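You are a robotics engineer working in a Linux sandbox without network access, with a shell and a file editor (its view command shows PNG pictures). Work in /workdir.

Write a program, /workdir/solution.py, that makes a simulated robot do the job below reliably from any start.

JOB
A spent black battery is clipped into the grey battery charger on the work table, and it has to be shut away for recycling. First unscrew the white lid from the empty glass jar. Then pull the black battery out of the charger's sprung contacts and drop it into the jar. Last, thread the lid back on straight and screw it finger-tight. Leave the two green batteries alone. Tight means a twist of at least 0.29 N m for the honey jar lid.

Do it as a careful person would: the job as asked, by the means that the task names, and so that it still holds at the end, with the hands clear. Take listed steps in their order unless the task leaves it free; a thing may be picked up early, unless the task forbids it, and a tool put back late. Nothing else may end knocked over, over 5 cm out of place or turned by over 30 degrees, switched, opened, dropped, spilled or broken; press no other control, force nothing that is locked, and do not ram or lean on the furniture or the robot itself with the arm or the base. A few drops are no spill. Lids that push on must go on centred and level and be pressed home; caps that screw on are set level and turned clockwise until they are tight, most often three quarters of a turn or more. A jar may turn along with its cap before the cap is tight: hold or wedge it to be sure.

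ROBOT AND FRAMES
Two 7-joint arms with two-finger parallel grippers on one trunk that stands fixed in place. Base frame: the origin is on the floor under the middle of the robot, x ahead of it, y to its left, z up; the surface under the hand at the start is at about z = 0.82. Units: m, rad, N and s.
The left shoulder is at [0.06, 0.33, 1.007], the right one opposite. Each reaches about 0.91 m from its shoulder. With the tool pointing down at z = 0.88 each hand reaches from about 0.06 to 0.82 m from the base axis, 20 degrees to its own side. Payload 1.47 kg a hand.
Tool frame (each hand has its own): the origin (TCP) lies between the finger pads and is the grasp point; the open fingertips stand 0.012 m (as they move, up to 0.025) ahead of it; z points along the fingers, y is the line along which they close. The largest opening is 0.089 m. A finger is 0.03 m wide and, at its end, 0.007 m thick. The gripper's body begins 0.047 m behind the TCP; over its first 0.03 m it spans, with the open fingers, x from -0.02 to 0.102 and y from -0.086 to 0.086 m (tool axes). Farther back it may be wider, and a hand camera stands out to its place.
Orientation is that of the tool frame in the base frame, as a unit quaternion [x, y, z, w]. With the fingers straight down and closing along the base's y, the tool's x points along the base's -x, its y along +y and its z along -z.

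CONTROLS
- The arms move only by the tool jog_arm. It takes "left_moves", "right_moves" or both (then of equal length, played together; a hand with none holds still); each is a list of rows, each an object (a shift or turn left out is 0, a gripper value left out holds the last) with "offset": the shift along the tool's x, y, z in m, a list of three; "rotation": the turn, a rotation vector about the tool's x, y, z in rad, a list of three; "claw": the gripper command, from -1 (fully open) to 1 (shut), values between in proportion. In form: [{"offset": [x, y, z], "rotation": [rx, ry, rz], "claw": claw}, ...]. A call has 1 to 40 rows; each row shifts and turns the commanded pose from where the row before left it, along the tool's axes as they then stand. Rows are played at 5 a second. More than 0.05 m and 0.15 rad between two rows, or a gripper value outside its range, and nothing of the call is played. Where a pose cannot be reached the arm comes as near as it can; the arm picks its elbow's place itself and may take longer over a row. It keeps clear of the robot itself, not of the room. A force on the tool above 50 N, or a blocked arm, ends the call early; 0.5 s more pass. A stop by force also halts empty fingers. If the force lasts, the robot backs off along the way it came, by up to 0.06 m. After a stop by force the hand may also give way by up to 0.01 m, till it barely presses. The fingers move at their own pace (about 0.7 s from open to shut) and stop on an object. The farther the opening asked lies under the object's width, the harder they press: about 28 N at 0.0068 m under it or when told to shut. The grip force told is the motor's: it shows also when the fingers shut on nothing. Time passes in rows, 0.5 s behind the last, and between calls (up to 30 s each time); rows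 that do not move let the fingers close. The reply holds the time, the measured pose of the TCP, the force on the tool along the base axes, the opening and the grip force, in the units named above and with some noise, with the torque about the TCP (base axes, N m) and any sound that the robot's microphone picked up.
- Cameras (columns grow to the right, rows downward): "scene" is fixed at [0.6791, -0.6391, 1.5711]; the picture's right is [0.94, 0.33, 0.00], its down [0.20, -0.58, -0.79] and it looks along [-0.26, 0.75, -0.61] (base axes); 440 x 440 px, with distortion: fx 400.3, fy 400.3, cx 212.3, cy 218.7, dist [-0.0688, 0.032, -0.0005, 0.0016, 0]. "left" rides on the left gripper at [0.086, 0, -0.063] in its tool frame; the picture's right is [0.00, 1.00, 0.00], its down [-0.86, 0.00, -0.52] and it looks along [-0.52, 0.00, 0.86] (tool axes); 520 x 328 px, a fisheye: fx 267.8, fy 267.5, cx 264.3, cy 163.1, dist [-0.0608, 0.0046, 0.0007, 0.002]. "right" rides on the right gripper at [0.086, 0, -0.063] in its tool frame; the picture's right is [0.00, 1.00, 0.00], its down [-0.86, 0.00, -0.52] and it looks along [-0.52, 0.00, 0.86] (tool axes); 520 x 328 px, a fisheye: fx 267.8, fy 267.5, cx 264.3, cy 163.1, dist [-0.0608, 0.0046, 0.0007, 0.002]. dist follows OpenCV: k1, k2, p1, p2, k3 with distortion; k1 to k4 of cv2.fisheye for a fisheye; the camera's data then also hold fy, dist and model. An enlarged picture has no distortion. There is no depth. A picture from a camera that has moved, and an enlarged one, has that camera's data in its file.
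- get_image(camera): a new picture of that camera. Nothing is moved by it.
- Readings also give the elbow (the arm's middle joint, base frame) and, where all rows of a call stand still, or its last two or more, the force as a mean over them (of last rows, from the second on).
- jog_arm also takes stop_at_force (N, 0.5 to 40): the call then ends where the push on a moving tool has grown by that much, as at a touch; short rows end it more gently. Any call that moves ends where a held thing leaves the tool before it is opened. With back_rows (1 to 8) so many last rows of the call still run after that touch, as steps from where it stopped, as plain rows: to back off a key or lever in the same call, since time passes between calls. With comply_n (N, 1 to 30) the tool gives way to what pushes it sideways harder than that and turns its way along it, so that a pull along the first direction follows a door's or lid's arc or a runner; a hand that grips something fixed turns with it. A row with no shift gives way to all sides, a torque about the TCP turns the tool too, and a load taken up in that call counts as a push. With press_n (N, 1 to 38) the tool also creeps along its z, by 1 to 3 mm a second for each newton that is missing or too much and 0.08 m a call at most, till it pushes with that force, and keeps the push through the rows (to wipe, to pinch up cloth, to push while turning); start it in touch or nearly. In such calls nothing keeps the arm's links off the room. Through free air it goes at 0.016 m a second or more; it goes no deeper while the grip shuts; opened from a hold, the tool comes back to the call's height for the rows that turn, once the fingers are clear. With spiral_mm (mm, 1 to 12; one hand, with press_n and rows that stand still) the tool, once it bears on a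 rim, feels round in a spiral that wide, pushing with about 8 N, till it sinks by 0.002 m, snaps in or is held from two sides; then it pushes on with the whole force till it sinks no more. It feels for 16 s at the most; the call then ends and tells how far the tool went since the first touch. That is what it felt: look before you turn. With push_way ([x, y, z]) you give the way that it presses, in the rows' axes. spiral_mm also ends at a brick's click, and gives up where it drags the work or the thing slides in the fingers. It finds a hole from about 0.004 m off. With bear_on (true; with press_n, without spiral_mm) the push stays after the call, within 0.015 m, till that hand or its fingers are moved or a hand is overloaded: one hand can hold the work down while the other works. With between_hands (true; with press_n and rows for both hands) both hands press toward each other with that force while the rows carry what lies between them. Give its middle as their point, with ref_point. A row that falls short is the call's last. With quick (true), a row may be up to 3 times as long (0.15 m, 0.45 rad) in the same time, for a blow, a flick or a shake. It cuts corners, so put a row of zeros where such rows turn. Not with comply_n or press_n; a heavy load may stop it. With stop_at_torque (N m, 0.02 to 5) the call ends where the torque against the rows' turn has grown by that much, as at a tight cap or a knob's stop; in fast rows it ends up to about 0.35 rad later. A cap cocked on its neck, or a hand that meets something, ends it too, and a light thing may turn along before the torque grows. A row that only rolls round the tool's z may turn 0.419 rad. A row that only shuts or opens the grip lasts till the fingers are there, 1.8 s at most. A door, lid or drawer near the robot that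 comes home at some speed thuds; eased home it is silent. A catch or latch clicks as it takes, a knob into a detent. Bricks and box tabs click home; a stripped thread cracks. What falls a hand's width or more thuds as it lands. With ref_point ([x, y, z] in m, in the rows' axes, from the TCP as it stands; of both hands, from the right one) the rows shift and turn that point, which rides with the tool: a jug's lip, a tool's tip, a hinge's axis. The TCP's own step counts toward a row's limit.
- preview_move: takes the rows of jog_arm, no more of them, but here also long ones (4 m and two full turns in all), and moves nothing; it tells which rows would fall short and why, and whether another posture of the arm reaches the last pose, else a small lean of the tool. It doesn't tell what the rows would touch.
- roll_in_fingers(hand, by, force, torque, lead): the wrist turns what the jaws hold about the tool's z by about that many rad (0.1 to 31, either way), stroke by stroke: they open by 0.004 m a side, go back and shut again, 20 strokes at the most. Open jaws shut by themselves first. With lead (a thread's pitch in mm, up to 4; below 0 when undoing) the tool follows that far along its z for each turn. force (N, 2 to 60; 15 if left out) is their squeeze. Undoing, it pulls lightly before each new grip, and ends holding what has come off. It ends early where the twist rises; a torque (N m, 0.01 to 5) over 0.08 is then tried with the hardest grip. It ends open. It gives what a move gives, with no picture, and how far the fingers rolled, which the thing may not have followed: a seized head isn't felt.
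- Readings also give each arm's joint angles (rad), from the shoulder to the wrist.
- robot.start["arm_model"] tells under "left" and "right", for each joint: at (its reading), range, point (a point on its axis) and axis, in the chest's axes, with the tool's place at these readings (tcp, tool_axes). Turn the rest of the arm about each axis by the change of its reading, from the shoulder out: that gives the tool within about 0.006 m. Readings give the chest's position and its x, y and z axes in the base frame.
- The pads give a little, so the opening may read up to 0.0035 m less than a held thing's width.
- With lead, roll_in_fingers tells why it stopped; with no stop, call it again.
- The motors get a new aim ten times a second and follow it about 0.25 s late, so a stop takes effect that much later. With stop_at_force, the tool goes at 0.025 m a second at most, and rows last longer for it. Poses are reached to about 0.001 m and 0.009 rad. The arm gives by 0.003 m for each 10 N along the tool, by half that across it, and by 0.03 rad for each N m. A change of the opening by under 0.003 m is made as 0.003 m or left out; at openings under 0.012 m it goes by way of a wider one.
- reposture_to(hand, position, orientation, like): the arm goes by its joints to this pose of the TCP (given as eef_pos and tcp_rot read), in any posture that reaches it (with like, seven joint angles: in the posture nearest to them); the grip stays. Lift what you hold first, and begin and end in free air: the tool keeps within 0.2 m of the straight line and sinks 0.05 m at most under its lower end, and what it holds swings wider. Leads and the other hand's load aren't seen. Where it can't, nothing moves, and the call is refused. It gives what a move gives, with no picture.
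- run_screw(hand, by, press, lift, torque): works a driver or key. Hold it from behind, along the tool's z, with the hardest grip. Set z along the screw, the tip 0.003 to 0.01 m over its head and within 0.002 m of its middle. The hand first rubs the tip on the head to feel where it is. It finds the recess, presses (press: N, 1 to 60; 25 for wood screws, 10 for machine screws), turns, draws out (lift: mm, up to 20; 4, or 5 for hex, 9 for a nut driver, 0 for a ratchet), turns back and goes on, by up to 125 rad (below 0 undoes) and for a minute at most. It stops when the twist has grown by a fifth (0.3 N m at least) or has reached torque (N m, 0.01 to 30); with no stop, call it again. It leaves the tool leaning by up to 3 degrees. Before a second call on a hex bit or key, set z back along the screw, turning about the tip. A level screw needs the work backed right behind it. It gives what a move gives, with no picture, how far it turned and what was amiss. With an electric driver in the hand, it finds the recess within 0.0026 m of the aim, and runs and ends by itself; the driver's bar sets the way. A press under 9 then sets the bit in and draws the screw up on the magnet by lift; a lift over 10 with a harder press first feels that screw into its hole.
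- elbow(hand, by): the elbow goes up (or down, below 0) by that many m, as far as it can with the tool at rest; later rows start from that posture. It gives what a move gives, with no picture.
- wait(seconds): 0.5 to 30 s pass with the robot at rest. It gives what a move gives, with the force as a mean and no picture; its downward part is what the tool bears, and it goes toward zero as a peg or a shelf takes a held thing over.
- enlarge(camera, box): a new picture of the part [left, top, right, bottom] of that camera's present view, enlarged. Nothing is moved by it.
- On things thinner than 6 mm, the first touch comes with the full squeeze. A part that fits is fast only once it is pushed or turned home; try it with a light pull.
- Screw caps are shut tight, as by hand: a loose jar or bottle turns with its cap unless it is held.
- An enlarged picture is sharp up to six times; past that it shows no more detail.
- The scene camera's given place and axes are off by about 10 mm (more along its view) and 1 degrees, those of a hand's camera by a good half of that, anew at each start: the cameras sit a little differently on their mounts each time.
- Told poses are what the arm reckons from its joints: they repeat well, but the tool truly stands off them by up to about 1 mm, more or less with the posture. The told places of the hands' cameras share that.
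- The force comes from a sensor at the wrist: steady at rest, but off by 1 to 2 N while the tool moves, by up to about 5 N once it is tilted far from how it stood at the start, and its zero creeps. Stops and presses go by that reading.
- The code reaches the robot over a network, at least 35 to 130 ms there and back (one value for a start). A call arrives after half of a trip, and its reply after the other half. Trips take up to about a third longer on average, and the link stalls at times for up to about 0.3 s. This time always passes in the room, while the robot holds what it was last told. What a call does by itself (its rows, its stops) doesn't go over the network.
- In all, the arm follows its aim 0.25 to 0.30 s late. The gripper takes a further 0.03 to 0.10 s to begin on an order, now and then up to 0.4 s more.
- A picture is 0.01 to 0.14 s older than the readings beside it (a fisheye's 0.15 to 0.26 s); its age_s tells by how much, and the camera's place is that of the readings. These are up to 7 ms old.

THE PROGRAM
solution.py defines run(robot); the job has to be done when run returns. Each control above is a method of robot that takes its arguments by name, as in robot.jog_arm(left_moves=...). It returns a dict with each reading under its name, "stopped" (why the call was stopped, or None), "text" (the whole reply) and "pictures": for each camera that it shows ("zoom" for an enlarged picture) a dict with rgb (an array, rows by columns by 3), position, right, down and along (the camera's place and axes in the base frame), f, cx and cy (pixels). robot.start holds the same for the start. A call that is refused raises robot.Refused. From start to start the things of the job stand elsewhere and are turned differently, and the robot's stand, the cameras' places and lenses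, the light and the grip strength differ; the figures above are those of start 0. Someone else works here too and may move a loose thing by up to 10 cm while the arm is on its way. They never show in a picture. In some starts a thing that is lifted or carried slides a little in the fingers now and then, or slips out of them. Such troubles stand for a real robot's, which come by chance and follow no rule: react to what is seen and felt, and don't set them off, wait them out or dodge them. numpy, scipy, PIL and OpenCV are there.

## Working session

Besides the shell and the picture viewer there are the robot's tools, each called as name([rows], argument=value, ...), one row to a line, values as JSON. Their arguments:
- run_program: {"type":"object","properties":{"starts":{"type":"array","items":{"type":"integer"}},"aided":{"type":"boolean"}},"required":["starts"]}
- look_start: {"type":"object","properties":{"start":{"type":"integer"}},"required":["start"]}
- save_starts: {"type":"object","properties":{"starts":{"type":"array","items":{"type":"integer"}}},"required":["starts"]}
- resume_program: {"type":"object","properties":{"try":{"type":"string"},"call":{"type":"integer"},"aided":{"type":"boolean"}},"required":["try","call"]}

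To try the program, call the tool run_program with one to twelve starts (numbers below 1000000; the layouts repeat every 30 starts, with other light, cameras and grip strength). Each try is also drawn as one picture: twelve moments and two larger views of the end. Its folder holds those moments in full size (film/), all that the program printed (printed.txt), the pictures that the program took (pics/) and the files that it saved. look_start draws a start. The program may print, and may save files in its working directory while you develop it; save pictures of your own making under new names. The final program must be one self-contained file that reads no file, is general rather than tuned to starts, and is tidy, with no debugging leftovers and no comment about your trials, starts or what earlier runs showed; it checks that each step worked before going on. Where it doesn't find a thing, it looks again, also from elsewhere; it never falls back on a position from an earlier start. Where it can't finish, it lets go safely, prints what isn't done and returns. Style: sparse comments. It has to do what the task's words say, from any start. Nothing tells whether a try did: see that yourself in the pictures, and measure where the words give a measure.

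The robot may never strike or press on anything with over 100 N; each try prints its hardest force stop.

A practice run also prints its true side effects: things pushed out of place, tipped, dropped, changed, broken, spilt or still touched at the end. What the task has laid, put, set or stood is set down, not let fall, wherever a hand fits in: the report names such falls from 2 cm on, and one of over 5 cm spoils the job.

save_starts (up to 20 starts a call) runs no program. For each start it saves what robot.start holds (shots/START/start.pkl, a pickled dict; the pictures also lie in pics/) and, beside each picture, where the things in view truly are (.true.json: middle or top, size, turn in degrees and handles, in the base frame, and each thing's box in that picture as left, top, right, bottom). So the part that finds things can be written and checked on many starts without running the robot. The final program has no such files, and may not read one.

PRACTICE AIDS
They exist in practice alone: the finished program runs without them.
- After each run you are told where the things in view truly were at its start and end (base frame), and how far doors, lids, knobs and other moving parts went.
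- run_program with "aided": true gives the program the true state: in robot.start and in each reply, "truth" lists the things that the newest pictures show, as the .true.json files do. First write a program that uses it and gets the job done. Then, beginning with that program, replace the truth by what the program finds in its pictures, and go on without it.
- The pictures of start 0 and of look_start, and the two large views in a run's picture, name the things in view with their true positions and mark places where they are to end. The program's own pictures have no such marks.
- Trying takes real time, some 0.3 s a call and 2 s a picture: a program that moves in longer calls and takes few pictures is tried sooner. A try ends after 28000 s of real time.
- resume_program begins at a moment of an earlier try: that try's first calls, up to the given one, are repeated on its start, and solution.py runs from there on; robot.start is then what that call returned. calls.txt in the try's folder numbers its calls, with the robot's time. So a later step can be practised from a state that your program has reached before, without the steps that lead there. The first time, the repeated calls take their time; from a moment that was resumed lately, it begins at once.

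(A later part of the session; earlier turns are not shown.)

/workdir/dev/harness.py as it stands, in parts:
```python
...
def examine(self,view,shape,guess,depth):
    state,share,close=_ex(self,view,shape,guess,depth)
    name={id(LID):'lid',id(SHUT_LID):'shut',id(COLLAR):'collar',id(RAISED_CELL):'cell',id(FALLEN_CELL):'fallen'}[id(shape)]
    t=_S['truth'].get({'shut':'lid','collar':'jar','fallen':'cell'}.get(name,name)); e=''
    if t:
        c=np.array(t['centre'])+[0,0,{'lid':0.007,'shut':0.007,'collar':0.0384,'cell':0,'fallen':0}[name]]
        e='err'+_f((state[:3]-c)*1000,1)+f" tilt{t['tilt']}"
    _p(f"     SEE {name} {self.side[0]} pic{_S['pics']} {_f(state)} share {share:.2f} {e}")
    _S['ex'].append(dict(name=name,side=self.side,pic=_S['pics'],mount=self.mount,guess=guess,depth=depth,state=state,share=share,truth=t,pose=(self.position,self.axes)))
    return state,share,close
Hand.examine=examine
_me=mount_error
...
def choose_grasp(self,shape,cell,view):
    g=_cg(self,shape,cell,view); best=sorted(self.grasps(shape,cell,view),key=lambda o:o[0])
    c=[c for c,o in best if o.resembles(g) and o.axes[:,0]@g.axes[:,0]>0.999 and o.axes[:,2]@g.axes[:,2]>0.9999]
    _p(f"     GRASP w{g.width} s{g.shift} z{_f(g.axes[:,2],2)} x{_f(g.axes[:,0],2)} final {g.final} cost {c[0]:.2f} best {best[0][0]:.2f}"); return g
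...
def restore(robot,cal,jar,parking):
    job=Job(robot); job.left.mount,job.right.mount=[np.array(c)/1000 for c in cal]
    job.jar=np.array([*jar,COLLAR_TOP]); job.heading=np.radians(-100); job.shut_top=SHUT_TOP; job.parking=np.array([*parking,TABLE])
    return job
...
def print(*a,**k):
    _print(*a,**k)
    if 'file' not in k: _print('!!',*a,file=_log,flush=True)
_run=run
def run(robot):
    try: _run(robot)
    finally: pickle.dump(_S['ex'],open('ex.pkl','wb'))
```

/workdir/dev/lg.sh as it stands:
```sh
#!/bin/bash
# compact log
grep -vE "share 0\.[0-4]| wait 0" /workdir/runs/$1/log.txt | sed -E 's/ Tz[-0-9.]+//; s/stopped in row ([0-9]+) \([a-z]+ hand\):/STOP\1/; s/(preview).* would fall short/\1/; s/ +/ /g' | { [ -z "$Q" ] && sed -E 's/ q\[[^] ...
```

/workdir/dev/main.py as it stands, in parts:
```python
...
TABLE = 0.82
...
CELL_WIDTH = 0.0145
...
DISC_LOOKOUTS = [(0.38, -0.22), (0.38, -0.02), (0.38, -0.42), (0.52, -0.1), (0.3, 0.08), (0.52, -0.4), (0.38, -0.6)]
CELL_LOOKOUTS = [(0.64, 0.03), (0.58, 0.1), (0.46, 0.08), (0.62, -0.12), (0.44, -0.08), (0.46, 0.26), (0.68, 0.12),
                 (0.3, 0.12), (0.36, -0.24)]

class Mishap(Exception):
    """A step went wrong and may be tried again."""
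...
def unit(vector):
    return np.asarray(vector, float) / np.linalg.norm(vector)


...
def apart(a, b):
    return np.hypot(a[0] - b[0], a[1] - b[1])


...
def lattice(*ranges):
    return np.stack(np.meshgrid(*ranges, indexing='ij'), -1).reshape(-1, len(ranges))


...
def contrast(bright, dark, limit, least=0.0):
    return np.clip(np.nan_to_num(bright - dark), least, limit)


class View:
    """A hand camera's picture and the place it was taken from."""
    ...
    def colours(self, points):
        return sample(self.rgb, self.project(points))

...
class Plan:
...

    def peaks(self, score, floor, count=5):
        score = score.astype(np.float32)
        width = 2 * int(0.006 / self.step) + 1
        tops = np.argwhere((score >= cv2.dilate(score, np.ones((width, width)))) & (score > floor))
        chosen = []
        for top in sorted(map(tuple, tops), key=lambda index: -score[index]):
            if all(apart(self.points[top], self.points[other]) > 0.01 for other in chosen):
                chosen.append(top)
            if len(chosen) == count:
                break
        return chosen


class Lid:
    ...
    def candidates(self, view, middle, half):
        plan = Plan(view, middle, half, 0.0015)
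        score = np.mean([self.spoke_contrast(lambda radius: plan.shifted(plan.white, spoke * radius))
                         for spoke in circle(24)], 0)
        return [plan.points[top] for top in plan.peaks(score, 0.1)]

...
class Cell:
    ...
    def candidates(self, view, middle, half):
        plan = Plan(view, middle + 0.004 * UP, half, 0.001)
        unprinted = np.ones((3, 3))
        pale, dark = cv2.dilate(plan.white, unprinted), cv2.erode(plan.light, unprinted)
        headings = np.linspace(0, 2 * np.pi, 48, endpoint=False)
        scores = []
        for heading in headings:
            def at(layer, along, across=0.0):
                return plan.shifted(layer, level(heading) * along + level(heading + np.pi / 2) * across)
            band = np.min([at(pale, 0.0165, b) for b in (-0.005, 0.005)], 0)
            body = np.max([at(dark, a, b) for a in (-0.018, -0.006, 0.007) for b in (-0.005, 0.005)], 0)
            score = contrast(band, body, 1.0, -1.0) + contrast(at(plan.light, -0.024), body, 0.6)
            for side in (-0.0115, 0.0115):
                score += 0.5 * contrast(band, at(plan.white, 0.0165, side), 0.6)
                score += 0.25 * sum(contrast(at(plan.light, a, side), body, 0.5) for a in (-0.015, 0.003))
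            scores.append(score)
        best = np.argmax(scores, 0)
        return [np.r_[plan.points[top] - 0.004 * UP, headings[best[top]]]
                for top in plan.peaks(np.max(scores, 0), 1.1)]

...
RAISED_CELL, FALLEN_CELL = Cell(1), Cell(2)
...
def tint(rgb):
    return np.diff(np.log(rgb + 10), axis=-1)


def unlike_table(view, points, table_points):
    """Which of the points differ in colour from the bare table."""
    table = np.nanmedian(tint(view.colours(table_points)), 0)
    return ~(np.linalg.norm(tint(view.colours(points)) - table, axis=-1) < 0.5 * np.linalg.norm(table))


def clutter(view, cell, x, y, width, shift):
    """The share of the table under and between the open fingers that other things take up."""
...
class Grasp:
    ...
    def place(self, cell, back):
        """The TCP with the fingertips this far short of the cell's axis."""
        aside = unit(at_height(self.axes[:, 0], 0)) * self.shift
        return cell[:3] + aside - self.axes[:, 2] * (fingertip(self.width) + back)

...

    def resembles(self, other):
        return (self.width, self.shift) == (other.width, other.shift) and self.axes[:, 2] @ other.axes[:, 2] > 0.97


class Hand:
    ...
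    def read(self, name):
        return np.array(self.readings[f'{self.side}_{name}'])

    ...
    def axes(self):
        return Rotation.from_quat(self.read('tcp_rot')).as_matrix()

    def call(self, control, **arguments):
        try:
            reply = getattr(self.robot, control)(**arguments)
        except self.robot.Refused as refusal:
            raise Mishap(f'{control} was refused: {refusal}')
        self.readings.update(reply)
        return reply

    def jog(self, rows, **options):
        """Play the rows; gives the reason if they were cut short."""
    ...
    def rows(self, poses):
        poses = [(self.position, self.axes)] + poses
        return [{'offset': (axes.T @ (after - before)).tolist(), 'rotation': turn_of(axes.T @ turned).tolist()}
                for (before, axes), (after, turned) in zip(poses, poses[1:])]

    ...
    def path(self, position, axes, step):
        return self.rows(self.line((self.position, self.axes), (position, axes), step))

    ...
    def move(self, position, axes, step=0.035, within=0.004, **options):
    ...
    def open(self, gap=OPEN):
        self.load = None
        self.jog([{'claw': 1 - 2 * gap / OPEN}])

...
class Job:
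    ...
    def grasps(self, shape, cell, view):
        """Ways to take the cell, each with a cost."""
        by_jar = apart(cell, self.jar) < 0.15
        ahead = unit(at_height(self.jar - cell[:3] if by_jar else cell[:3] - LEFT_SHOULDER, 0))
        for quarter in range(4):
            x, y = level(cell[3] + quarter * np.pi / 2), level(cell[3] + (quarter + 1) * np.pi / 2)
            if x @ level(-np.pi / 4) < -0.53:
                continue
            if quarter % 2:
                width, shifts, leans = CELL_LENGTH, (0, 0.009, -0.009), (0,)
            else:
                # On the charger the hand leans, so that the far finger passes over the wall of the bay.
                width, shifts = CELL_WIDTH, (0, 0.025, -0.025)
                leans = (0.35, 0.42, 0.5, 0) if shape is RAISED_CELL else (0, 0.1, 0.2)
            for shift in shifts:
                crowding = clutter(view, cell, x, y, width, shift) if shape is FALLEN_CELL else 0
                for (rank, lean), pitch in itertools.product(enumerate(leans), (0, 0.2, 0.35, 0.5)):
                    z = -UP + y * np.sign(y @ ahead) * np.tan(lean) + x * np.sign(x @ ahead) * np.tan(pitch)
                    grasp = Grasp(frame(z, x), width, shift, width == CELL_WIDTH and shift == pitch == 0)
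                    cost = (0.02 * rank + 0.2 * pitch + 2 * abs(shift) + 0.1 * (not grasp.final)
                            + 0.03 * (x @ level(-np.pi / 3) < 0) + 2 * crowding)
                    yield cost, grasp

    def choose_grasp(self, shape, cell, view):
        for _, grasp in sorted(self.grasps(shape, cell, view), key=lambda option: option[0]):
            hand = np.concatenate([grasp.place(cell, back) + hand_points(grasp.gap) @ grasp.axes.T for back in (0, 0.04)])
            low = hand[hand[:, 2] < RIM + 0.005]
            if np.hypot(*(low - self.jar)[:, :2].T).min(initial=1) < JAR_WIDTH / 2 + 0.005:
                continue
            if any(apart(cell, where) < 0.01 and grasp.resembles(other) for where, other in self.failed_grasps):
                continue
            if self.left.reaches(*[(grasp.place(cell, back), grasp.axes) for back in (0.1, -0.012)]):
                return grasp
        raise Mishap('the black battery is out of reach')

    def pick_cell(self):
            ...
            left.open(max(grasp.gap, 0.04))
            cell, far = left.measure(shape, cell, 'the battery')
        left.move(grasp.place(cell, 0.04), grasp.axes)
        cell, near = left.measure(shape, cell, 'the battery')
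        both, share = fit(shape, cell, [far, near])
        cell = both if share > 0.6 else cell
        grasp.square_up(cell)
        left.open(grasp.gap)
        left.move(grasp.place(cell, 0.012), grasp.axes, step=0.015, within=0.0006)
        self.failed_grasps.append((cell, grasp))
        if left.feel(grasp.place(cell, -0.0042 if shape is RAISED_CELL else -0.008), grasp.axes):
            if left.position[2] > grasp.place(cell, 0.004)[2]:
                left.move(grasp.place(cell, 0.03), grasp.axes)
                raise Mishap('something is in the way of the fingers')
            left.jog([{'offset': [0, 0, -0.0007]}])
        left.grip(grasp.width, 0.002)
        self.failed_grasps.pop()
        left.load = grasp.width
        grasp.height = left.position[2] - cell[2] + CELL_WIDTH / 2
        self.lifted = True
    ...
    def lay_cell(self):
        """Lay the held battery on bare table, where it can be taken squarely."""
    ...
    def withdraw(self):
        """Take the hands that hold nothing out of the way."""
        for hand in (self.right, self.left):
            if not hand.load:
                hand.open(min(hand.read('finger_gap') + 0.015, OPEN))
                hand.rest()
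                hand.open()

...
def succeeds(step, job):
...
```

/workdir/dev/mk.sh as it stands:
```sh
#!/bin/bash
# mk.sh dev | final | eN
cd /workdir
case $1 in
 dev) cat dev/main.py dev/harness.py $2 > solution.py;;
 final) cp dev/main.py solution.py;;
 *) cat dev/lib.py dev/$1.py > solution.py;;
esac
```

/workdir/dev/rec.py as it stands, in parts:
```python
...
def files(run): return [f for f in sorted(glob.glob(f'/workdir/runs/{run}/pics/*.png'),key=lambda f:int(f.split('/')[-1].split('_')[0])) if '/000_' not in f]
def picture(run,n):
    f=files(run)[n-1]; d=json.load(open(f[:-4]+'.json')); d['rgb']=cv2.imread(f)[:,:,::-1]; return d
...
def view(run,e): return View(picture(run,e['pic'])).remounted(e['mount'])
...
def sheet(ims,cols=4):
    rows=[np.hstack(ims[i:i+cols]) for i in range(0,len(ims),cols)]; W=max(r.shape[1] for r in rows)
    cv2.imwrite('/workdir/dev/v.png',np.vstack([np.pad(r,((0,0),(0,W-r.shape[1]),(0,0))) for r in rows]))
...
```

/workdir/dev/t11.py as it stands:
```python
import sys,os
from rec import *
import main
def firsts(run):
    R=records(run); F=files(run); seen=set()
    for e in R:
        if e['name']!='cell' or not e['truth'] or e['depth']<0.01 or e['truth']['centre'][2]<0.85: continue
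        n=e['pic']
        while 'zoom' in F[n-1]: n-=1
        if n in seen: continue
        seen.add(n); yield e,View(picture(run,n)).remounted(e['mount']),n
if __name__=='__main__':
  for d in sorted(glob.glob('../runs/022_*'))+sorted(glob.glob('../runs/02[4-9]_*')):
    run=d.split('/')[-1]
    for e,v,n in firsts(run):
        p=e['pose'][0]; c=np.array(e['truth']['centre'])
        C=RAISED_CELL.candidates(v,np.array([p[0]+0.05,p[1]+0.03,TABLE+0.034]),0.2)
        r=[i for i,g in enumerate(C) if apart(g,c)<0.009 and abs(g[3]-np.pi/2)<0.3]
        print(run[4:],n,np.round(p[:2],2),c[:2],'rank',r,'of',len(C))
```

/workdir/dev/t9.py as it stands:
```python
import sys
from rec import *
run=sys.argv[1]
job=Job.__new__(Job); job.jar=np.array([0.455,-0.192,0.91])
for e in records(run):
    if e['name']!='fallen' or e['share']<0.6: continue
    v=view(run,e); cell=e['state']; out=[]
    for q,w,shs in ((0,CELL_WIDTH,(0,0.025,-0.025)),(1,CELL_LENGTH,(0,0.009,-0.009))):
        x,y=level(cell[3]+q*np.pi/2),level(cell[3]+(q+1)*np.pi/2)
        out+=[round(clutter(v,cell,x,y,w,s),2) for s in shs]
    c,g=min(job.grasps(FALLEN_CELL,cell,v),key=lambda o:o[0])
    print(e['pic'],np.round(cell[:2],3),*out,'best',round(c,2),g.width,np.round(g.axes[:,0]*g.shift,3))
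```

```bash
cd /workdir; python - <<'EOF'
s=open('dev/main.py').read()
def rep(a,b):
    global s
    assert s.count(a)==1,a
    s=s.replace(a,b)
rep('''            body = np.max([at(dark, a, b) for a in (-0.018, -0.006, 0.007) for b in (-0.005, 0.005)], 0)
            score = contrast(band, body, 1.0, -1.0) + contrast(at(plan.light, -0.024), body, 0.6)
''','''            flanks = np.array([[at(dark, a, b) for a in (-0.018, -0.006, 0.007)] for b in (-0.005, 0.005)])
            body = flanks.max((0, 1))
            score = contrast(band, body, 1.0, -1.0) + contrast(at(plan.light, -0.024), body, 0.6)
            score += 0.5 * contrast(band, at(plan.white, 0.029), 0.6)
            score -= 0.75 * np.nan_to_num(np.ptp(flanks, axis=1).mean(0))
''')
rep("plan.peaks(np.max(scores, 0), 1.1)","plan.peaks(np.max(scores, 0), 1.1, 7)")
rep("plan.peaks(score, 0.1)","plan.peaks(score, 0.1, 5)")
rep("floor, count=5)","floor, count)")
rep('''CELL_LOOKOUTS = [(0.64, 0.03), (0.58, 0.1), (0.46, 0.08), (0.62, -0.12), (0.44, -0.08), (0.46, 0.26), (0.68, 0.12),
                 (0.3, 0.12), (0.36, -0.24)]''','''CELL_LOOKOUTS = [(0.64, 0.03), (0.68, 0.12), (0.46, 0.08), (0.62, -0.12), (0.44, -0.08), (0.46, 0.26), (0.3, 0.12),
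                 (0.36, -0.24)]''')
open('dev/main.py','w').write(s)
EOF
cd dev; python t11.py | grep -v "\[\]"; grep -n "20[3-6]\.[0-9] s" ../runs/022_start121/calls.txt; grep CAL ../runs/022_start121/log.txt; grep -E "drop_cell|park_lid" ../runs/022_start121/log.txt | cut -c1-75
```

```text
start119 28 [0.64 0.03] [0.815 0.08 ] rank [0] of 7
start120 28 [0.64 0.03] [0.765 0.08 ] rank [0] of 7
start121 34 [0.64 0.03] [0.715 0.03 ] rank [0] of 7
start122 31 [0.64 0.03] [0.715 0.08 ] rank [0] of 7
start123 32 [0.64 0.03] [0.815 0.03 ] rank [0] of 7
start124 28 [0.64 0.03] [0.815 0.13 ] rank [0] of 7
start125 44 [0.64 0.03] [0.765 0.08 ] rank [0] of 7
start126 28 [0.64 0.03] [0.765 0.13 ] rank [0] of 7
start127 28 [0.64 0.03] [0.765 0.13 ] rank [3] of 7
start127 87 [0.68 0.12] [0.765 0.13 ] rank [0] of 7
start128 37 [0.64 0.03] [0.765 0.08 ] rank [0] of 7
start129 28 [0.64 0.03] [0.765 0.13 ] rank [0] of 7
180:180 203.4 s jog_arm
181:181 204.8 s jog_arm
182:182 206.3 s jog_arm
     CAL [-1.7 2.0 -6.1 16.3 -0.8 -8.4] 0.98
     CAL [5.5 -0.3 8.3 10.5 -11.1 4.1] 0.88
 124.6 park_lid    r jog_ 5 p[0.3604 -0.4074 0.9655] g0.0588 F[-0.3 0.2 -0.
 125.8 park_lid    r jog_ 3 p[0.3596 -0.4064 0.8630] g0.0588 F[-0.3 0.3 -0.
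 129.9 park_lid    r jog_21 p[0.3598 -0.4065 0.8437] g0.0588 F[-0.3 0.1 0.3
 131.3 park_lid    r jog_ 1 p[0.3598 -0.4065 0.8437] g0.0788 F[-0.2 0.2 -0.
 132.7 park_lid    r jog_ 3 p[0.3602 -0.4064 0.9142] g0.0788 F[-0.4 0.3 -0.
 133.9 park_lid    r jog_ 3 p[0.3599 -0.4064 0.9991] g0.0788 F[-0.2 0.2 -0.
 134.9 park_lid    r jog_ 1 p[0.3600 -0.4063 0.9992] g0.0888 F[-0.2 0.2 -0.
 265.9 drop_cell   l jog_ 4 p[0.5999 0.0520 0.9651] g0.0144 F[-0.3 -0.8 1.0
 269.3 drop_cell   l jog_13 p[0.3821 -0.0747 0.9849] g0.0144 F[2.6 1.5 -4.8
 277.6 drop_cell   l jog_ 4 p[0.3674 -0.1498 0.9851] g0.0144 F[2.5 2.4 -4.8
 280.2 drop_cell   l jog_ 2 p[0.3678 -0.1504 0.9527] g0.0144 F[2.2 2.3 -4.7
 282.6 drop_cell   l jog_ 1 p[0.3677 -0.1505 0.9532] g0.0289 F[2.0 2.3 -4.5
 283.8 drop_cell   l jog_ 2 p[0.3703 -0.1298 0.9992] g0.0289 F[2.2 2.2 -4.6
 285.0 drop_cell   l jog_ 1 p[0.3702 -0.1302 0.9993] g0.0884 F[2.3 2.2 -4.8
```

```bash
cd /workdir; cat > dev/x_drops.py <<'EOF'

SEED=1
def run(robot):
    job=restore(robot,([-1.7,2.0,-6.1,16.3,-0.8,-8.4],[5.5,-0.3,8.3,10.5,-11.1,4.1]),(0.364,-0.172),(0.36,-0.406))
    l=job.left; l.load=CELL_WIDTH; job.lifted=True; rng=np.random.default_rng(SEED); lean=l.axes
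    def regain():
        for _ in range(3):
            if not l.load: job.pick_cell()
            if job.grasp.final: return
            job.lay_cell()
        raise Mishap('no final')
    for k in range(8):
        p=np.array([rng.uniform(0.56,0.69),rng.uniform(-0.03,0.09),rng.uniform(0.92,0.97)]); v=unit([-1,rng.uniform(-0.6,0.3),rng.uniform(0,1.5)])
        try:
            l.move(p-0.03*v,lean); rows=l.path(p+0.05*v,lean,rng.uniform(0.012,0.03)); rows[0]['claw']=0.3; l.load=None; l.jog(rows)
        except Mishap as m: print('(slipped)',m)
        l.call('wait',seconds=2); job.withdraw(); t0=l.readings['time']; n0=len(_S['ex']); job.failed_grasps=[]
        ok=succeeds(regain,job)
        E=[e for e in _S['ex'][n0:] if e['truth']]
        print(k,'released',np.round(p,2),'landed',E and (E[0]['truth']['centre'],E[0]['truth']['yaw'],E[0]['truth']['tilt']),'ok',ok,round(l.readings['time']-t0),'s')
        if not ok: return
EOF
bash dev/mk.sh dev dev/x_drops.py
```

```text
(no output)
```

resume_program(try="022_start121", call=181, aided=true)

```text
start 121: the program ran to its end; ended at 549 s after 409 calls; force stops 0; side effects: none; picture: runs/024_start121/film.png
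truly, at the start (base frame, m): honey jar middle [0.32, -0.257, 0.874], turned -173.0 degrees; alkaline battery middle [0.715, 0.03, 0.853], turned 90.0 degrees; honey jar lid middle [0.32, -0.257, 0.924], turned -173.0 degrees; rechargeable battery middle [0.479, 0.0, 0.827], turned -91.0 degrees; coloured pencil middle [0.583, -0.3, 0.824], turned 178.0 degrees; coloured pencil middle [0.583, -0.26, 0.824], turned 179.0 degrees; mobile phone middle [0.58, -0.4, 0.824], turned -100.0 degrees; coloured pencil middle [0.583, -0.22, 0.824], turned 179.0 degrees; rechargeable battery middle [0.524, 0.0, 0.827], turned -98.0 degrees; coin middle [0.522, -0.52, 0.821], turned -173.0 degrees; expired library card middle [0.5, 0.11, 0.82], turned -100.0 degrees
truly, at the end (base frame, m): honey jar middle [0.364, -0.172, 0.874], turned -162.0 degrees; alkaline battery middle [0.55, 0.036, 0.827], turned 88.0 degrees; honey jar lid middle [0.36, -0.406, 0.827], turned 120.0 degrees; mobile phone middle [0.58, -0.4, 0.824], turned -100.0 degrees; coin middle [0.522, -0.52, 0.821], turned -173.0 degrees; coloured pencil middle [0.583, -0.3, 0.824], turned 178.0 degrees; permit form middle [0.55, 0.26, 0.82], its own corners [[0.44, 0.327, 0.82], [0.45, 0.179, 0.82], [0.66, 0.194, 0.82], [0.649, 0.341, 0.82]], 100% lying open; coloured pencil middle [0.583, -0.26, 0.824], turned 179.0 degrees; coin middle [0.515, -0.579, 0.821], turned 120.0 degrees; coin middle [0.593, -0.519, 0.821], turned 28.0 degrees; coloured pencil middle [0.583, -0.22, 0.824], turned 179.0 degrees; card shredder power switch middle [0.74, 0.276, 1.012], slid to 0.0 (shut 0.0, open 0.012); coin middle [0.528, -0.63, 0.821], turned 53.0 degrees; coin middle [0.61, -0.561, 0.821], turned -39.0 degrees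; expired library card middle [0.5, 0.11, 0.82], turned -100.0 degrees; copier lid middle [0.741, 0.559, 0.994], turned to -0.0 degrees (shut 0.0, open 88.0)
truly, parts that move: card shredder power switch slides from 0 (shut) to 12 (open) mm: 0 at the start, 0 to 0 on the way, 0 at the end; copier lid turns from 0 (shut) to 88 (open) degrees: -0 at the start, -0 to -0 on the way, -0 at the end; battery tester test button slides from 0 (shut) to 3 (open) mm: -0 at the start, -0 to -0 on the way, -0 at the end; front charging bay sprung contact slides from 0 (shut) to 5 (open) mm: -0 at the start, -0 to -0 on the way, -0 at the end; back charging bay sprung contact slides from 0 (shut) to 5 (open) mm: -0 at the start, -0 to -0 on the way, -0 at the end; shredder bin slides from 0 (shut) to 100 (open) mm: 0 at the start, 0 to 0 on the way, 0 at the end; sharpener shavings drawer slides from 0 (shut) to 45 (open) mm: -0 at the start, -0 to -0 on the way, -0 at the end; test bay sprung contact slides from 0 (shut) to 5 (open) mm: -0 at the start, -0 to -0 on the way, -0 at the end
0 released [0.63 0.08 0.93] landed ([0.674, 0.079, 0.827], 91.0, 164) ok True 35 s
Trouble: the left hand cannot get to its place
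Trouble: the left hand cannot get to its place
Trouble: the left hand cannot get to its place
Trouble: the left hand cannot get to its place
Trouble: something is in the way of the fingers
Trouble: something is in the way of the fingers
1 released [0.67 0.02 0.95] landed ([0.695, 0.031, 0.827], 90.0, 156) ok False 281 s
```

```bash
cd /workdir; Q=1 W=190 bash dev/lg.sh 024_start121 | awk '/0 released/{f=1} f' | grep -v withdraw | sed -n 1,44p; W=130 bash dev/lg.sh 024_start121 | awk '/0 released/{f=1} f' | grep -E "GRASP|!!|STOP|lay_cell"
```

```text
!! 0 released [0.63 0.08 0.93] landed ([0.674, 0.079, 0.827], 91.0, 164) ok True 35 s
 255.2 - l jog_ 3 p[0.6861 0.0297 0.9274] g0.0144 F[-0.1 -0.9 1.0] q[0.9 0.7 -0.5 1.4 0.2 0.8 -1.2] cell@[-1 -0 20] tilt152 
 256.8 - l jog_ 4 p[0.6362 0.0015 0.9822] g0.0312 F[-0.1 -0.8 1.1] q[1.0 0.5 -0.6 1.5 0.1 0.9 -1.1] 
 271.9 find_cell l jog_12 p[0.6806 0.1204 1.0605] g0.0888 F[0.1 -0.7 1.8] q[1.1 0.4 -0.8 1.6 0.2 0.8 -1.3] 
 SEE fallen l pic28 [0.6943 0.0283 0.8271 1.5651] share 0.86 err[-0.7 -2.7 0.1] tilt156
 SEE fallen l pic30 [0.6941 0.0284 0.8277 1.5660] share 0.86 err[-0.9 -2.6 0.7] tilt156
 preview: row 5 (row 5: the arm is stretched; short by 0.006 m and 0.017 rad; another posture of the arm reaches the last pose)
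 GRASP w0.0145 s0 z[0.10 -0.00 -1.00] x[-0.00 -1.00 0.00] final True cost 1.04 best 1.02
 281.5 pick_cell l jog_ 4 p[0.6795 0.0285 0.9721] g0.0888 F[-0.2 -0.5 0.1] q[0.8 0.8 -0.6 0.9 0.4 1.4 -1.3] 
 283.1 pick_cell l jog_ 1 p[0.6796 0.0286 0.9719] g0.0400 F[0.0 -0.3 0.1] q[0.8 0.8 -0.6 0.9 0.4 1.4 -1.3] 
 SEE fallen l pic32 [0.6949 0.0298 0.8246 1.5678] share 0.86 err[-0.1 -1.2 -2.4] tilt156
 preview: row 1 (row 1: the arm is stretched; short by 0.005 m and 0.017 rad; another posture of the arm reaches the last pose)
 GRASP w0.0145 s0 z[0.10 -0.00 -1.00] x[-0.00 -1.00 0.00] final True cost 1.00 best 0.98
 286.1 pick_cell l jog_ 1 p[0.6826 0.0298 0.9540] g0.0400 F[-0.1 -0.3 0.1] q[0.8 0.8 -0.6 1.0 0.4 1.3 -1.3] 
 286.9 pick_cell l jog_ 1 p[0.6825 0.0298 0.9540] g0.0400 F[0.0 -0.4 0.3] q[0.8 0.8 -0.6 1.0 0.4 1.3 -1.3] 
 SEE fallen l pic34 [0.6952 0.0300 0.8247 1.5683] share 0.86 err[0.2 -1.0 -2.3] tilt156
 289.7 pick_cell l jog_ 2 p[0.6883 0.0301 0.8892] g0.0400 F[-0.3 0.2 0.4] q[0.8 0.9 -0.6 1.1 0.5 1.2 -1.3] 
 SEE fallen l pic36 [0.6952 0.0311 0.8249 1.5685] share 0.86 err[0.2 0.1 -2.1] tilt156
 292.4 pick_cell l jog_ 1 p[0.6883 0.0301 0.8891] g0.0220 F[-0.3 0.2 0.4] q[0.8 0.9 -0.6 1.1 0.5 1.2 -1.3] 
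 293.4 pick_cell l jog_ 2 p[0.6925 0.0297 0.8692] g0.0220 F[-0.4 0.3 6.8] q[0.8 0.9 -0.6 1.1 0.5 1.1 -1.3] 
 294.3 pick_cell l jog_ 1 p[0.6936 0.0295 0.8686] g0.0227 F[0.6 1.6 12.7] q[0.8 0.9 -0.6 1.1 0.5 1.1 -1.3] 
 295.2 pick_cell l jog_ 1 p[0.6932 0.0295 0.8685] g0.0231 F[2.8 2.2 15.7] q[0.8 0.9 -0.6 1.1 0.5 1.1 -1.3] 
 296.1 pick_cell l jog_ 1 p[0.6931 0.0295 0.8686] g0.0231 F[2.8 1.8 21.0] q[0.8 0.9 -0.6 1.1 0.5 1.2 -1.3] 
!! Trouble: the left hand cannot get to its place
 311.3 find_cell l jog_10 p[0.4600 0.0793 1.0600] g0.0884 F[-0.4 0.6 0.5] q[1.1 -0.2 -0.4 2.0 -0.2 1.2 -0.9] 
 SEE cell l pic38 [0.6966 0.0274 0.8258 1.6180] share 0.71 err[1.6 -3.6 -1.2] tilt156
 SEE fallen l pic46 [0.6957 0.0271 0.8259 1.5717] share 0.86 err[0.7 -3.9 -1.1] tilt156
 SEE fallen l pic48 [0.6958 0.0271 0.8259 1.5711] share 0.86 err[0.8 -3.9 -1.1] tilt156
 preview: row 6 (row 6: the arm is stretched; short by 0.009 m and 0.0 rad; another posture of the arm reaches the last pose)
 GRASP w0.0145 s0 z[0.10 0.00 -1.00] x[0.00 -1.00 0.00] final True cost 1.14 best 1.12
 321.8 pick_cell l jog_ 8 p[0.6809 0.0273 0.9712] g0.0884 F[-0.2 -0.2 0.4] q[0.7 0.8 -0.4 0.9 0.3 1.4 -1.2] 
 323.0 pick_cell l jog_ 1 p[0.6808 0.0274 0.9707] g0.0396 F[-0.3 -0.2 0.2] q[0.7 0.8 -0.4 0.9 0.3 1.4 -1.2] 
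 SEE fallen l pic50 [0.6950 0.0297 0.8245 1.5680] share 0.86 err[-0.0 -1.3 -2.5] tilt156
 preview: row 1 (row 1: the arm is stretched; short by 0.006 m and 0.017 rad; another posture of the arm reaches the last pose)
 GRASP w0.0145 s0 z[0.10 -0.00 -1.00] x[-0.00 -1.00 0.00] final True cost 0.98 best 0.96
 325.9 pick_cell l jog_ 1 p[0.6824 0.0293 0.9541] g0.0396 F[0.1 0.3 0.0] q[0.7 0.8 -0.4 1.0 0.3 1.3 -1.2] 
 327.4 pick_cell l jog_ 1 p[0.6823 0.0295 0.9533] g0.0396 F[-0.3 -0.2 0.4] q[0.7 0.8 -0.4 1.0 0.3 1.3 -1.2] 
 SEE fallen l pic52 [0.6952 0.0300 0.8250 1.5684] share 0.83 err[0.2 -1.0 -2.0] tilt156
 330.4 pick_cell l jog_ 2 p[0.6884 0.0303 0.8899] g0.0396 F[-0.6 -0.3 0.6] q[0.7 0.9 -0.4 1.1 0.3 1.2 -1.2] 
 SEE fallen l pic54 [0.6953 0.0310 0.8249 1.5696] share 0.86 err[0.3 -0.0 -2.1] tilt156
 333.2 pick_cell l jog_ 1 p[0.6886 0.0308 0.8897] g0.0227 F[-0.5 -0.4 0.2] q[0.7 0.9 -0.4 1.1 0.3 1.2 -1.2] 
 334.2 pick_cell l jog_ 2 p[0.6932 0.0297 0.8689] g0.0231 F[-0.4 0.4 6.6] q[0.7 0.9 -0.4 1.1 0.3 1.1 -1.2] 
 335.0 pick_cell l jog_ 1 p[0.6934 0.0297 0.8686] g0.0237 F[0.9 0.8 11.6] q[0.7 0.9 -0.4 1.1 0.3 1.1 -1.2] 
 335.9 pick_cell l jog_ 1 p[0.6938 0.0297 0.8682] g0.0241 F[2.4 1.9 16.5] q[0.7 0.9 -0.4 1.1 0.3 1.1 -1.2] 
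!! 0 released [0.63 0.08 0.93] landed ([0.674, 0.079, 0.827], 91.0, 164) ok True 35 s
 GRASP w0.0145 s0 z[0.10 -0.00 -1.00] x[-0.00 -1.00 0.00] final True cost 1.04 best 1.02
 GRASP w0.0145 s0 z[0.10 -0.00 -1.00] x[-0.00 -1.00 0.00] final True cost 1.00 best 0.98
!! Trouble: the left hand cannot get to its place
 GRASP w0.0145 s0 z[0.10 0.00 -1.00] x[0.00 -1.00 0.00] final True cost 1.14 best 1.12
 GRASP w0.0145 s0 z[0.10 -0.00 -1.00] x[-0.00 -1.00 0.00] final True cost 0.98 best 0.96
!! Trouble: the left hand cannot get to its place
 GRASP w0.0145 s0 z[0.10 -0.00 -1.00] x[-0.00 -1.00 0.00] final True cost 1.13 best 1.11
 GRASP w0.0145 s0 z[0.10 -0.00 -1.00] x[-0.00 -1.00 0.00] final True cost 0.98 best 0.96
!! Trouble: the left hand cannot get to its place
 GRASP w0.0145 s0 z[0.10 0.00 -1.00] x[0.00 -1.00 0.00] final True cost 1.14 best 1.11
 GRASP w0.0145 s0 z[0.10 -0.00 -1.00] x[-0.00 -1.00 0.00] final True cost 0.98 best 0.96
!! Trouble: the left hand cannot get to its place
 GRASP w0.0145 s0 z[0.10 -0.00 -1.00] x[-0.00 -1.00 0.00] final True cost 1.03 best 1.01
 GRASP w0.0145 s0 z[0.10 -0.00 -1.00] x[-0.00 -1.00 0.00] final True cost 1.00 best 0.98
 497.7 pick_cell l jog_17 p[0.6942 0.0286 0.8691] g0.0227 F[-1.2 -0.3 2.4] STOP4 the force on the tool changed by as much as was a
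!! Trouble: something is in the way of the fingers
 GRASP w0.0145 s0 z[-0.00 -0.34 -0.94] x[-0.00 -0.94 0.34] final False cost 1.21 best 1.04
 GRASP w0.0145 s0 z[-0.00 -0.34 -0.94] x[-0.00 -0.94 0.34] final False cost 1.23 best 1.06
 538.3 pick_cell l jog_13 p[0.6955 0.0418 0.8598] g0.0252 F[0.9 0.4 1.5] STOP5 the force on the tool changed by as much as was ask
!! Trouble: something is in the way of the fingers
!! 1 released [0.67 0.02 0.95] landed ([0.695, 0.031, 0.827], 90.0, 156) ok False 281 s
```

```bash
cd /workdir/dev; python rec.py 024_start121:29,30,32,36; python t9.py 024_start121 | sed -n 5,12p; cat > t13.py <<'EOF'
from rec import *
for d in sorted(glob.glob('../runs/022_*')):
    run=d.split('/')[-1]; out=[]
    for side in ('left','right'):
        T=[]
        for n,f in enumerate(files(run),1):
            if side in f and n%2==0:
                v=View(picture(run,n)); P=lattice(np.arange(0.25,0.46,0.01),np.arange(-0.4,0.3,0.01),[TABLE])
                t=tint(v.colours(P)); 
                if np.isfinite(t[:,0]).mean()>0.3: T.append(np.nanmedian(t,0))
        out.append(np.round(np.median(T,0),2) if T else None)
    print(run,*out)
EOF
python t13.py
```

```text
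022_start119 [-0.28 -0.48] [-0.23 -0.36]
022_start120 [-0.21 -0.37] [-0.11 -0.21]
022_start121 [-0.22 -0.41] [-0.15 -0.29]
022_start122 None [-0.15 -0.25]
022_start123 [-0.21 -0.39] [-0.16 -0.2 ]
022_start124 [-0.27 -0.47] [-0.17 -0.33]
022_start125 [-0.21 -0.42] [-0.11 -0.28]
022_start126 [-0.24 -0.4 ] [-0.11 -0.21]
022_start127 [-0.15 -0.27] [-0.13 -0.27]
022_start128 None [-0.23 -0.39]
022_start129 [-0.28 -0.42] [-0.21 -0.34]Traceback (most recent call last):
  File "/workdir/dev/rec.py", line 20, in <module>
    run,ns=a.split(':'); R={e['pic']:e for e in records(run)}
                                                ~~~~~~~^^^^^
  File "/workdir/dev/rec.py", line 7, in records
    def records(run): return pickle.load(open(f'/workdir/runs/{run}/ex.pkl','rb'))
                                         ~~~~^^^^^^^^^^^^^^^^^^^^^^^^^^^^^^^^^^^^
FileNotFoundError: [Errno 2] No such file or directory: '/workdir/runs/024_start121/ex.pkl'
Traceback (most recent call last):
  File "/workdir/dev/t9.py", line 5, in <module>
    for e in records(run):
             ~~~~~~~^^^^^
  File "/workdir/dev/rec.py", line 7, in records
    def records(run): return pickle.load(open(f'/workdir/runs/{run}/ex.pkl','rb'))
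                                         ~~~~^^^^^^^^^^^^^^^^^^^^^^^^^^^^^^^^^^^^
FileNotFoundError: [Errno 2] No such file or directory: '/workdir/runs/024_start121/ex.pkl'
```

View /workdir/dev/v.png

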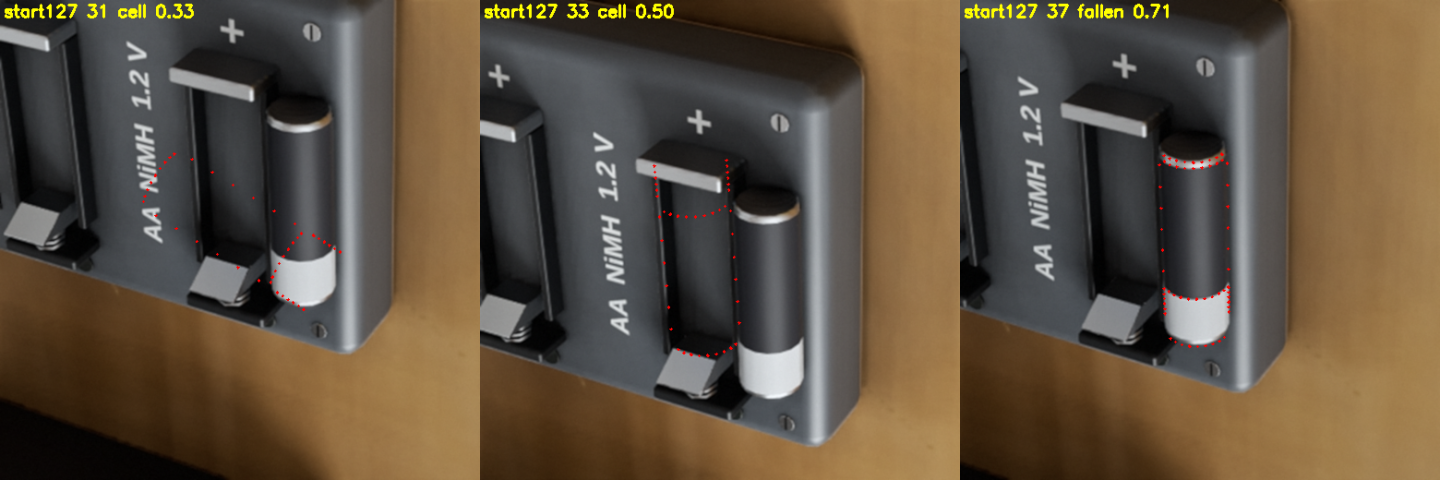

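```bash
cd /workdir/dev; python - <<'EOF'
h=open('harness.py').read()
h=h.replace("    return state,share,close\nHand.examine","    pickle.dump(_S['ex'],open('ex.pkl','wb'))\n    return state,share,close\nHand.examine")
h=h[:h.index("_run=run")]
open('harness.py','w').write(h)
from rec import *
ims=[picture('024_start121',n)['rgb'][:,:,::-1] for n in (29,30,32,36)]
sheet([cv2.resize(im,(420*im.shape[1]//im.shape[0],420)) for im in ims])
EOF
```

```text
(no output)
```

View /workdir/dev/v.png

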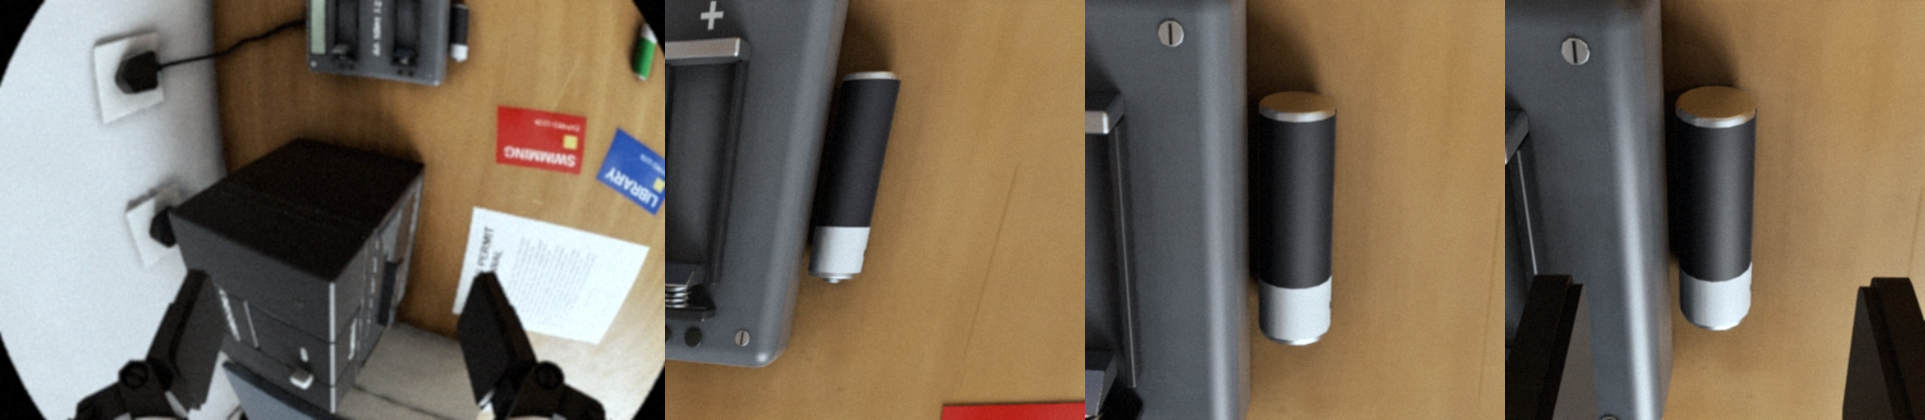

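```bash
cd /workdir; python - <<'EOF'
s=open('dev/main.py').read()
def rep(a,b):
    global s
    assert s.count(a)==1,a
    s=s.replace(a,b)
rep('''    """Which of the points differ in colour from the bare table."""
    table = np.nanmedian(tint(view.colours(table_points)), 0)
''','''    """Which of the points differ in colour from the bare wood among the table points."""
    tints = tint(view.colours(table_points))
    brown = (tints @ [-0.5, -0.87] > 0.1) & (abs(tints @ [0.87, -0.5]) < 0.15)
    table = np.nanmedian(tints[brown] if brown.mean() > 0.1 else tints, 0)
''')
rep('''
    def resembles(self, other):
        return (self.width, self.shift) == (other.width, other.shift) and self.axes[:, 2] @ other.axes[:, 2] > 0.97
''','''
    def likeness(self, other):
        return (self.width == other.width) * (1 if self.shift == other.shift else 0.25)
''')
rep("CELL_LENGTH, (0, 0.009, -0.009), (0,)","CELL_LENGTH, (0, 0.011, -0.011), (0,)")
rep('''                crowding = clutter(view, cell, x, y, width, shift) if shape is FALLEN_CELL else 0
''','''                square = width == CELL_WIDTH and shift == 0
                crowding = clutter(view, cell, x, y, width, shift) if shape is FALLEN_CELL else 0.25 * (not square)
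''')
rep('''width, shift, width == CELL_WIDTH and shift == pitch == 0)''','''width, shift, square and pitch == 0)
                    failures = sum(grasp.likeness(other) for where, other in self.failed_grasps
                                   if apart(cell, where) < 0.01)''')
rep("+ 2 * crowding)","+ 2 * crowding + 0.4 * failures)")
rep('''            if any(apart(cell, where) < 0.01 and grasp.resembles(other) for where, other in self.failed_grasps):
                continue
''','')
rep('''        left.move(grasp.place(cell, 0.012), grasp.axes, step=0.015, within=0.0006)
        self.failed_grasps.append((cell, grasp))
''','''        self.failed_grasps.append((cell, grasp))
        left.move(grasp.place(cell, 0.012), grasp.axes, step=0.005, within=0.0006, stop_at_force=5)
''')
open('dev/main.py','w').write(s)
h=open('dev/harness.py').read()
h=h.replace("if o.resembles(g) and","if o.likeness(g)==1 and")
open('dev/harness.py','w').write(h)
EOF
grep -n " 25[5-9]\.[0-9] s" runs/024_start121/calls.txt; sed -i 's/^SEED=1/SEED=2; HELD=False/; s/l.load=CELL_WIDTH; job.lifted/l.load=CELL_WIDTH if HELD else None; job.lifted/; s/; lean=l.axes/; lean=turn([0,-0.35,0])@DOWN/' dev/x_drops.py; python - <<'EOF'
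s=open('/workdir/dev/x_drops.py').read()
s=s.replace("        try:\n            l.move(p","        try:\n          if l.load:\n            l.move(p")
open('/workdir/dev/x_drops.py','w').write(s)
EOF
bash dev/mk.sh dev dev/x_drops.py; head -3 runs/024_start121/calls.txt
```

```text
232:232 255.2 s jog_arm
233:233 256.8 s jog_arm
234:234 259.4 s wait
1 3.0 s jog_arm
2 4.2 s jog_arm
3 6.8 s reposture_to
```

resume_program(try="024_start121", call=234, aided=true)

```text
start 121: the program ran to its end; ended at 1155 s after 1135 calls; force stops 0; side effects: cell is still touched; picture: runs/025_start121/film.png
truly, at the start (base frame, m): honey jar middle [0.32, -0.257, 0.874], turned -173.0 degrees; alkaline battery middle [0.715, 0.03, 0.853], turned 90.0 degrees; honey jar lid middle [0.32, -0.257, 0.924], turned -173.0 degrees; rechargeable battery middle [0.479, 0.0, 0.827], turned -91.0 degrees; coloured pencil middle [0.583, -0.3, 0.824], turned 178.0 degrees; coloured pencil middle [0.583, -0.26, 0.824], turned 179.0 degrees; mobile phone middle [0.58, -0.4, 0.824], turned -100.0 degrees; coloured pencil middle [0.583, -0.22, 0.824], turned 179.0 degrees; rechargeable battery middle [0.524, 0.0, 0.827], turned -98.0 degrees; coin middle [0.522, -0.52, 0.821], turned -173.0 degrees; expired library card middle [0.5, 0.11, 0.82], turned -100.0 degrees
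truly, at the end (base frame, m): honey jar middle [0.364, -0.172, 0.874], turned -162.0 degrees; alkaline battery middle [0.672, 0.07, 0.947], turned 90.0 degrees; front charging bay sprung contact middle [0.735, 0.054, 0.853], slid to -0.0 (shut 0.0, open 0.005); expired pool card middle [0.61, 0.11, 0.82], turned -82.0 degrees; back charging bay sprung contact middle [0.79, 0.055, 0.853], slid to -0.0 (shut 0.0, open 0.005); battery charger middle [0.77, 0.03, 0.839], turned -90.0 degrees; test bay sprung contact middle [0.585, -0.086, 0.851], slid to -0.0 (shut 0.0, open 0.005); rechargeable battery middle [0.524, 0.0, 0.827], turned -98.0 degrees; battery tester test button middle [0.625, -0.11, 0.847], slid to -0.0 (shut 0.0, open 0.003); card shredder middle [0.79, 0.25, 0.912], turned -90.0 degrees; expired library card middle [0.5, 0.11, 0.82], turned -100.0 degrees; battery tester middle [0.62, -0.11, 0.838], turned -90.0 degrees; shredder bin middle [0.782, 0.25, 0.869], slid to 0.0 (shut 0.0, open 0.1); rechargeable battery middle [0.479, 0.0, 0.827], turned -91.0 degrees; permit form middle [0.55, 0.26, 0.82], its own corners [[0.44, 0.327, 0.82], [0.45, 0.179, 0.82], [0.66, 0.194, 0.82], [0.649, 0.341, 0.82]], 100% lying open; battery charger cord middle [0.93, 0.048, 0.846]
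truly, parts that move: front charging bay sprung contact slides from 0 (shut) to 5 (open) mm: -0 at the start, -0 to -0 on the way, -0 at the end; back charging bay sprung contact slides from 0 (shut) to 5 (open) mm: -0 at the start, -0 to -0 on the way, -0 at the end; test bay sprung contact slides from 0 (shut) to 5 (open) mm: -0 at the start, -0 to -0 on the way, -0 at the end; battery tester test button slides from 0 (shut) to 3 (open) mm: -0 at the start, -0 to -0 on the way, -0 at the end; shredder bin slides from 0 (shut) to 100 (open) mm: 0 at the start, 0 to 0 on the way, 0 at the end; copier lid turns from 0 (shut) to 88 (open) degrees: -0 at the start, -0 to -0 on the way, -0 at the end; card shredder power switch slides from 0 (shut) to 12 (open) mm: 0 at the start, 0 to 0 on the way, 0 at the end; sharpener shavings drawer slides from 0 (shut) to 45 (open) mm: -0 at the start, -0 to -0 on the way, -0 at the end
Trouble: the battery is not where it was
Trouble: the left hand cannot get to its place
0 released [0.59 0.01 0.96] landed ([0.695, 0.03, 0.827], 90.0, 164) ok True 118 s
1 released [ 0.65 -0.01  0.92] landed ([0.697, 0.0, 0.827], 90.0, 58) ok True 84 s
2 released [0.58 0.02 0.95] landed ([0.619, 0.026, 0.827], 87.0, 69) ok True 64 s
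3 released [0.65 0.02 0.93] landed ([0.697, 0.024, 0.827], 89.0, 162) ok True 86 s
4 released [0.66 0.01 0.97] landed ([0.698, 0.013, 0.827], 90.0, 99) ok True 134 s
5 released [ 0.57 -0.01  0.96] landed ([0.605, -0.005, 0.827], 90.0, 95) ok True 49 s
6 released [0.61 0.03 0.95] landed ([0.636, 0.031, 0.827], 90.0, 115) ok True 49 s
Trouble: the left hand lost what it held
7 released [0.64 0.07 0.94] landed ([0.671, 0.07, 0.827], 90.0, 134) ok True 206 s
```

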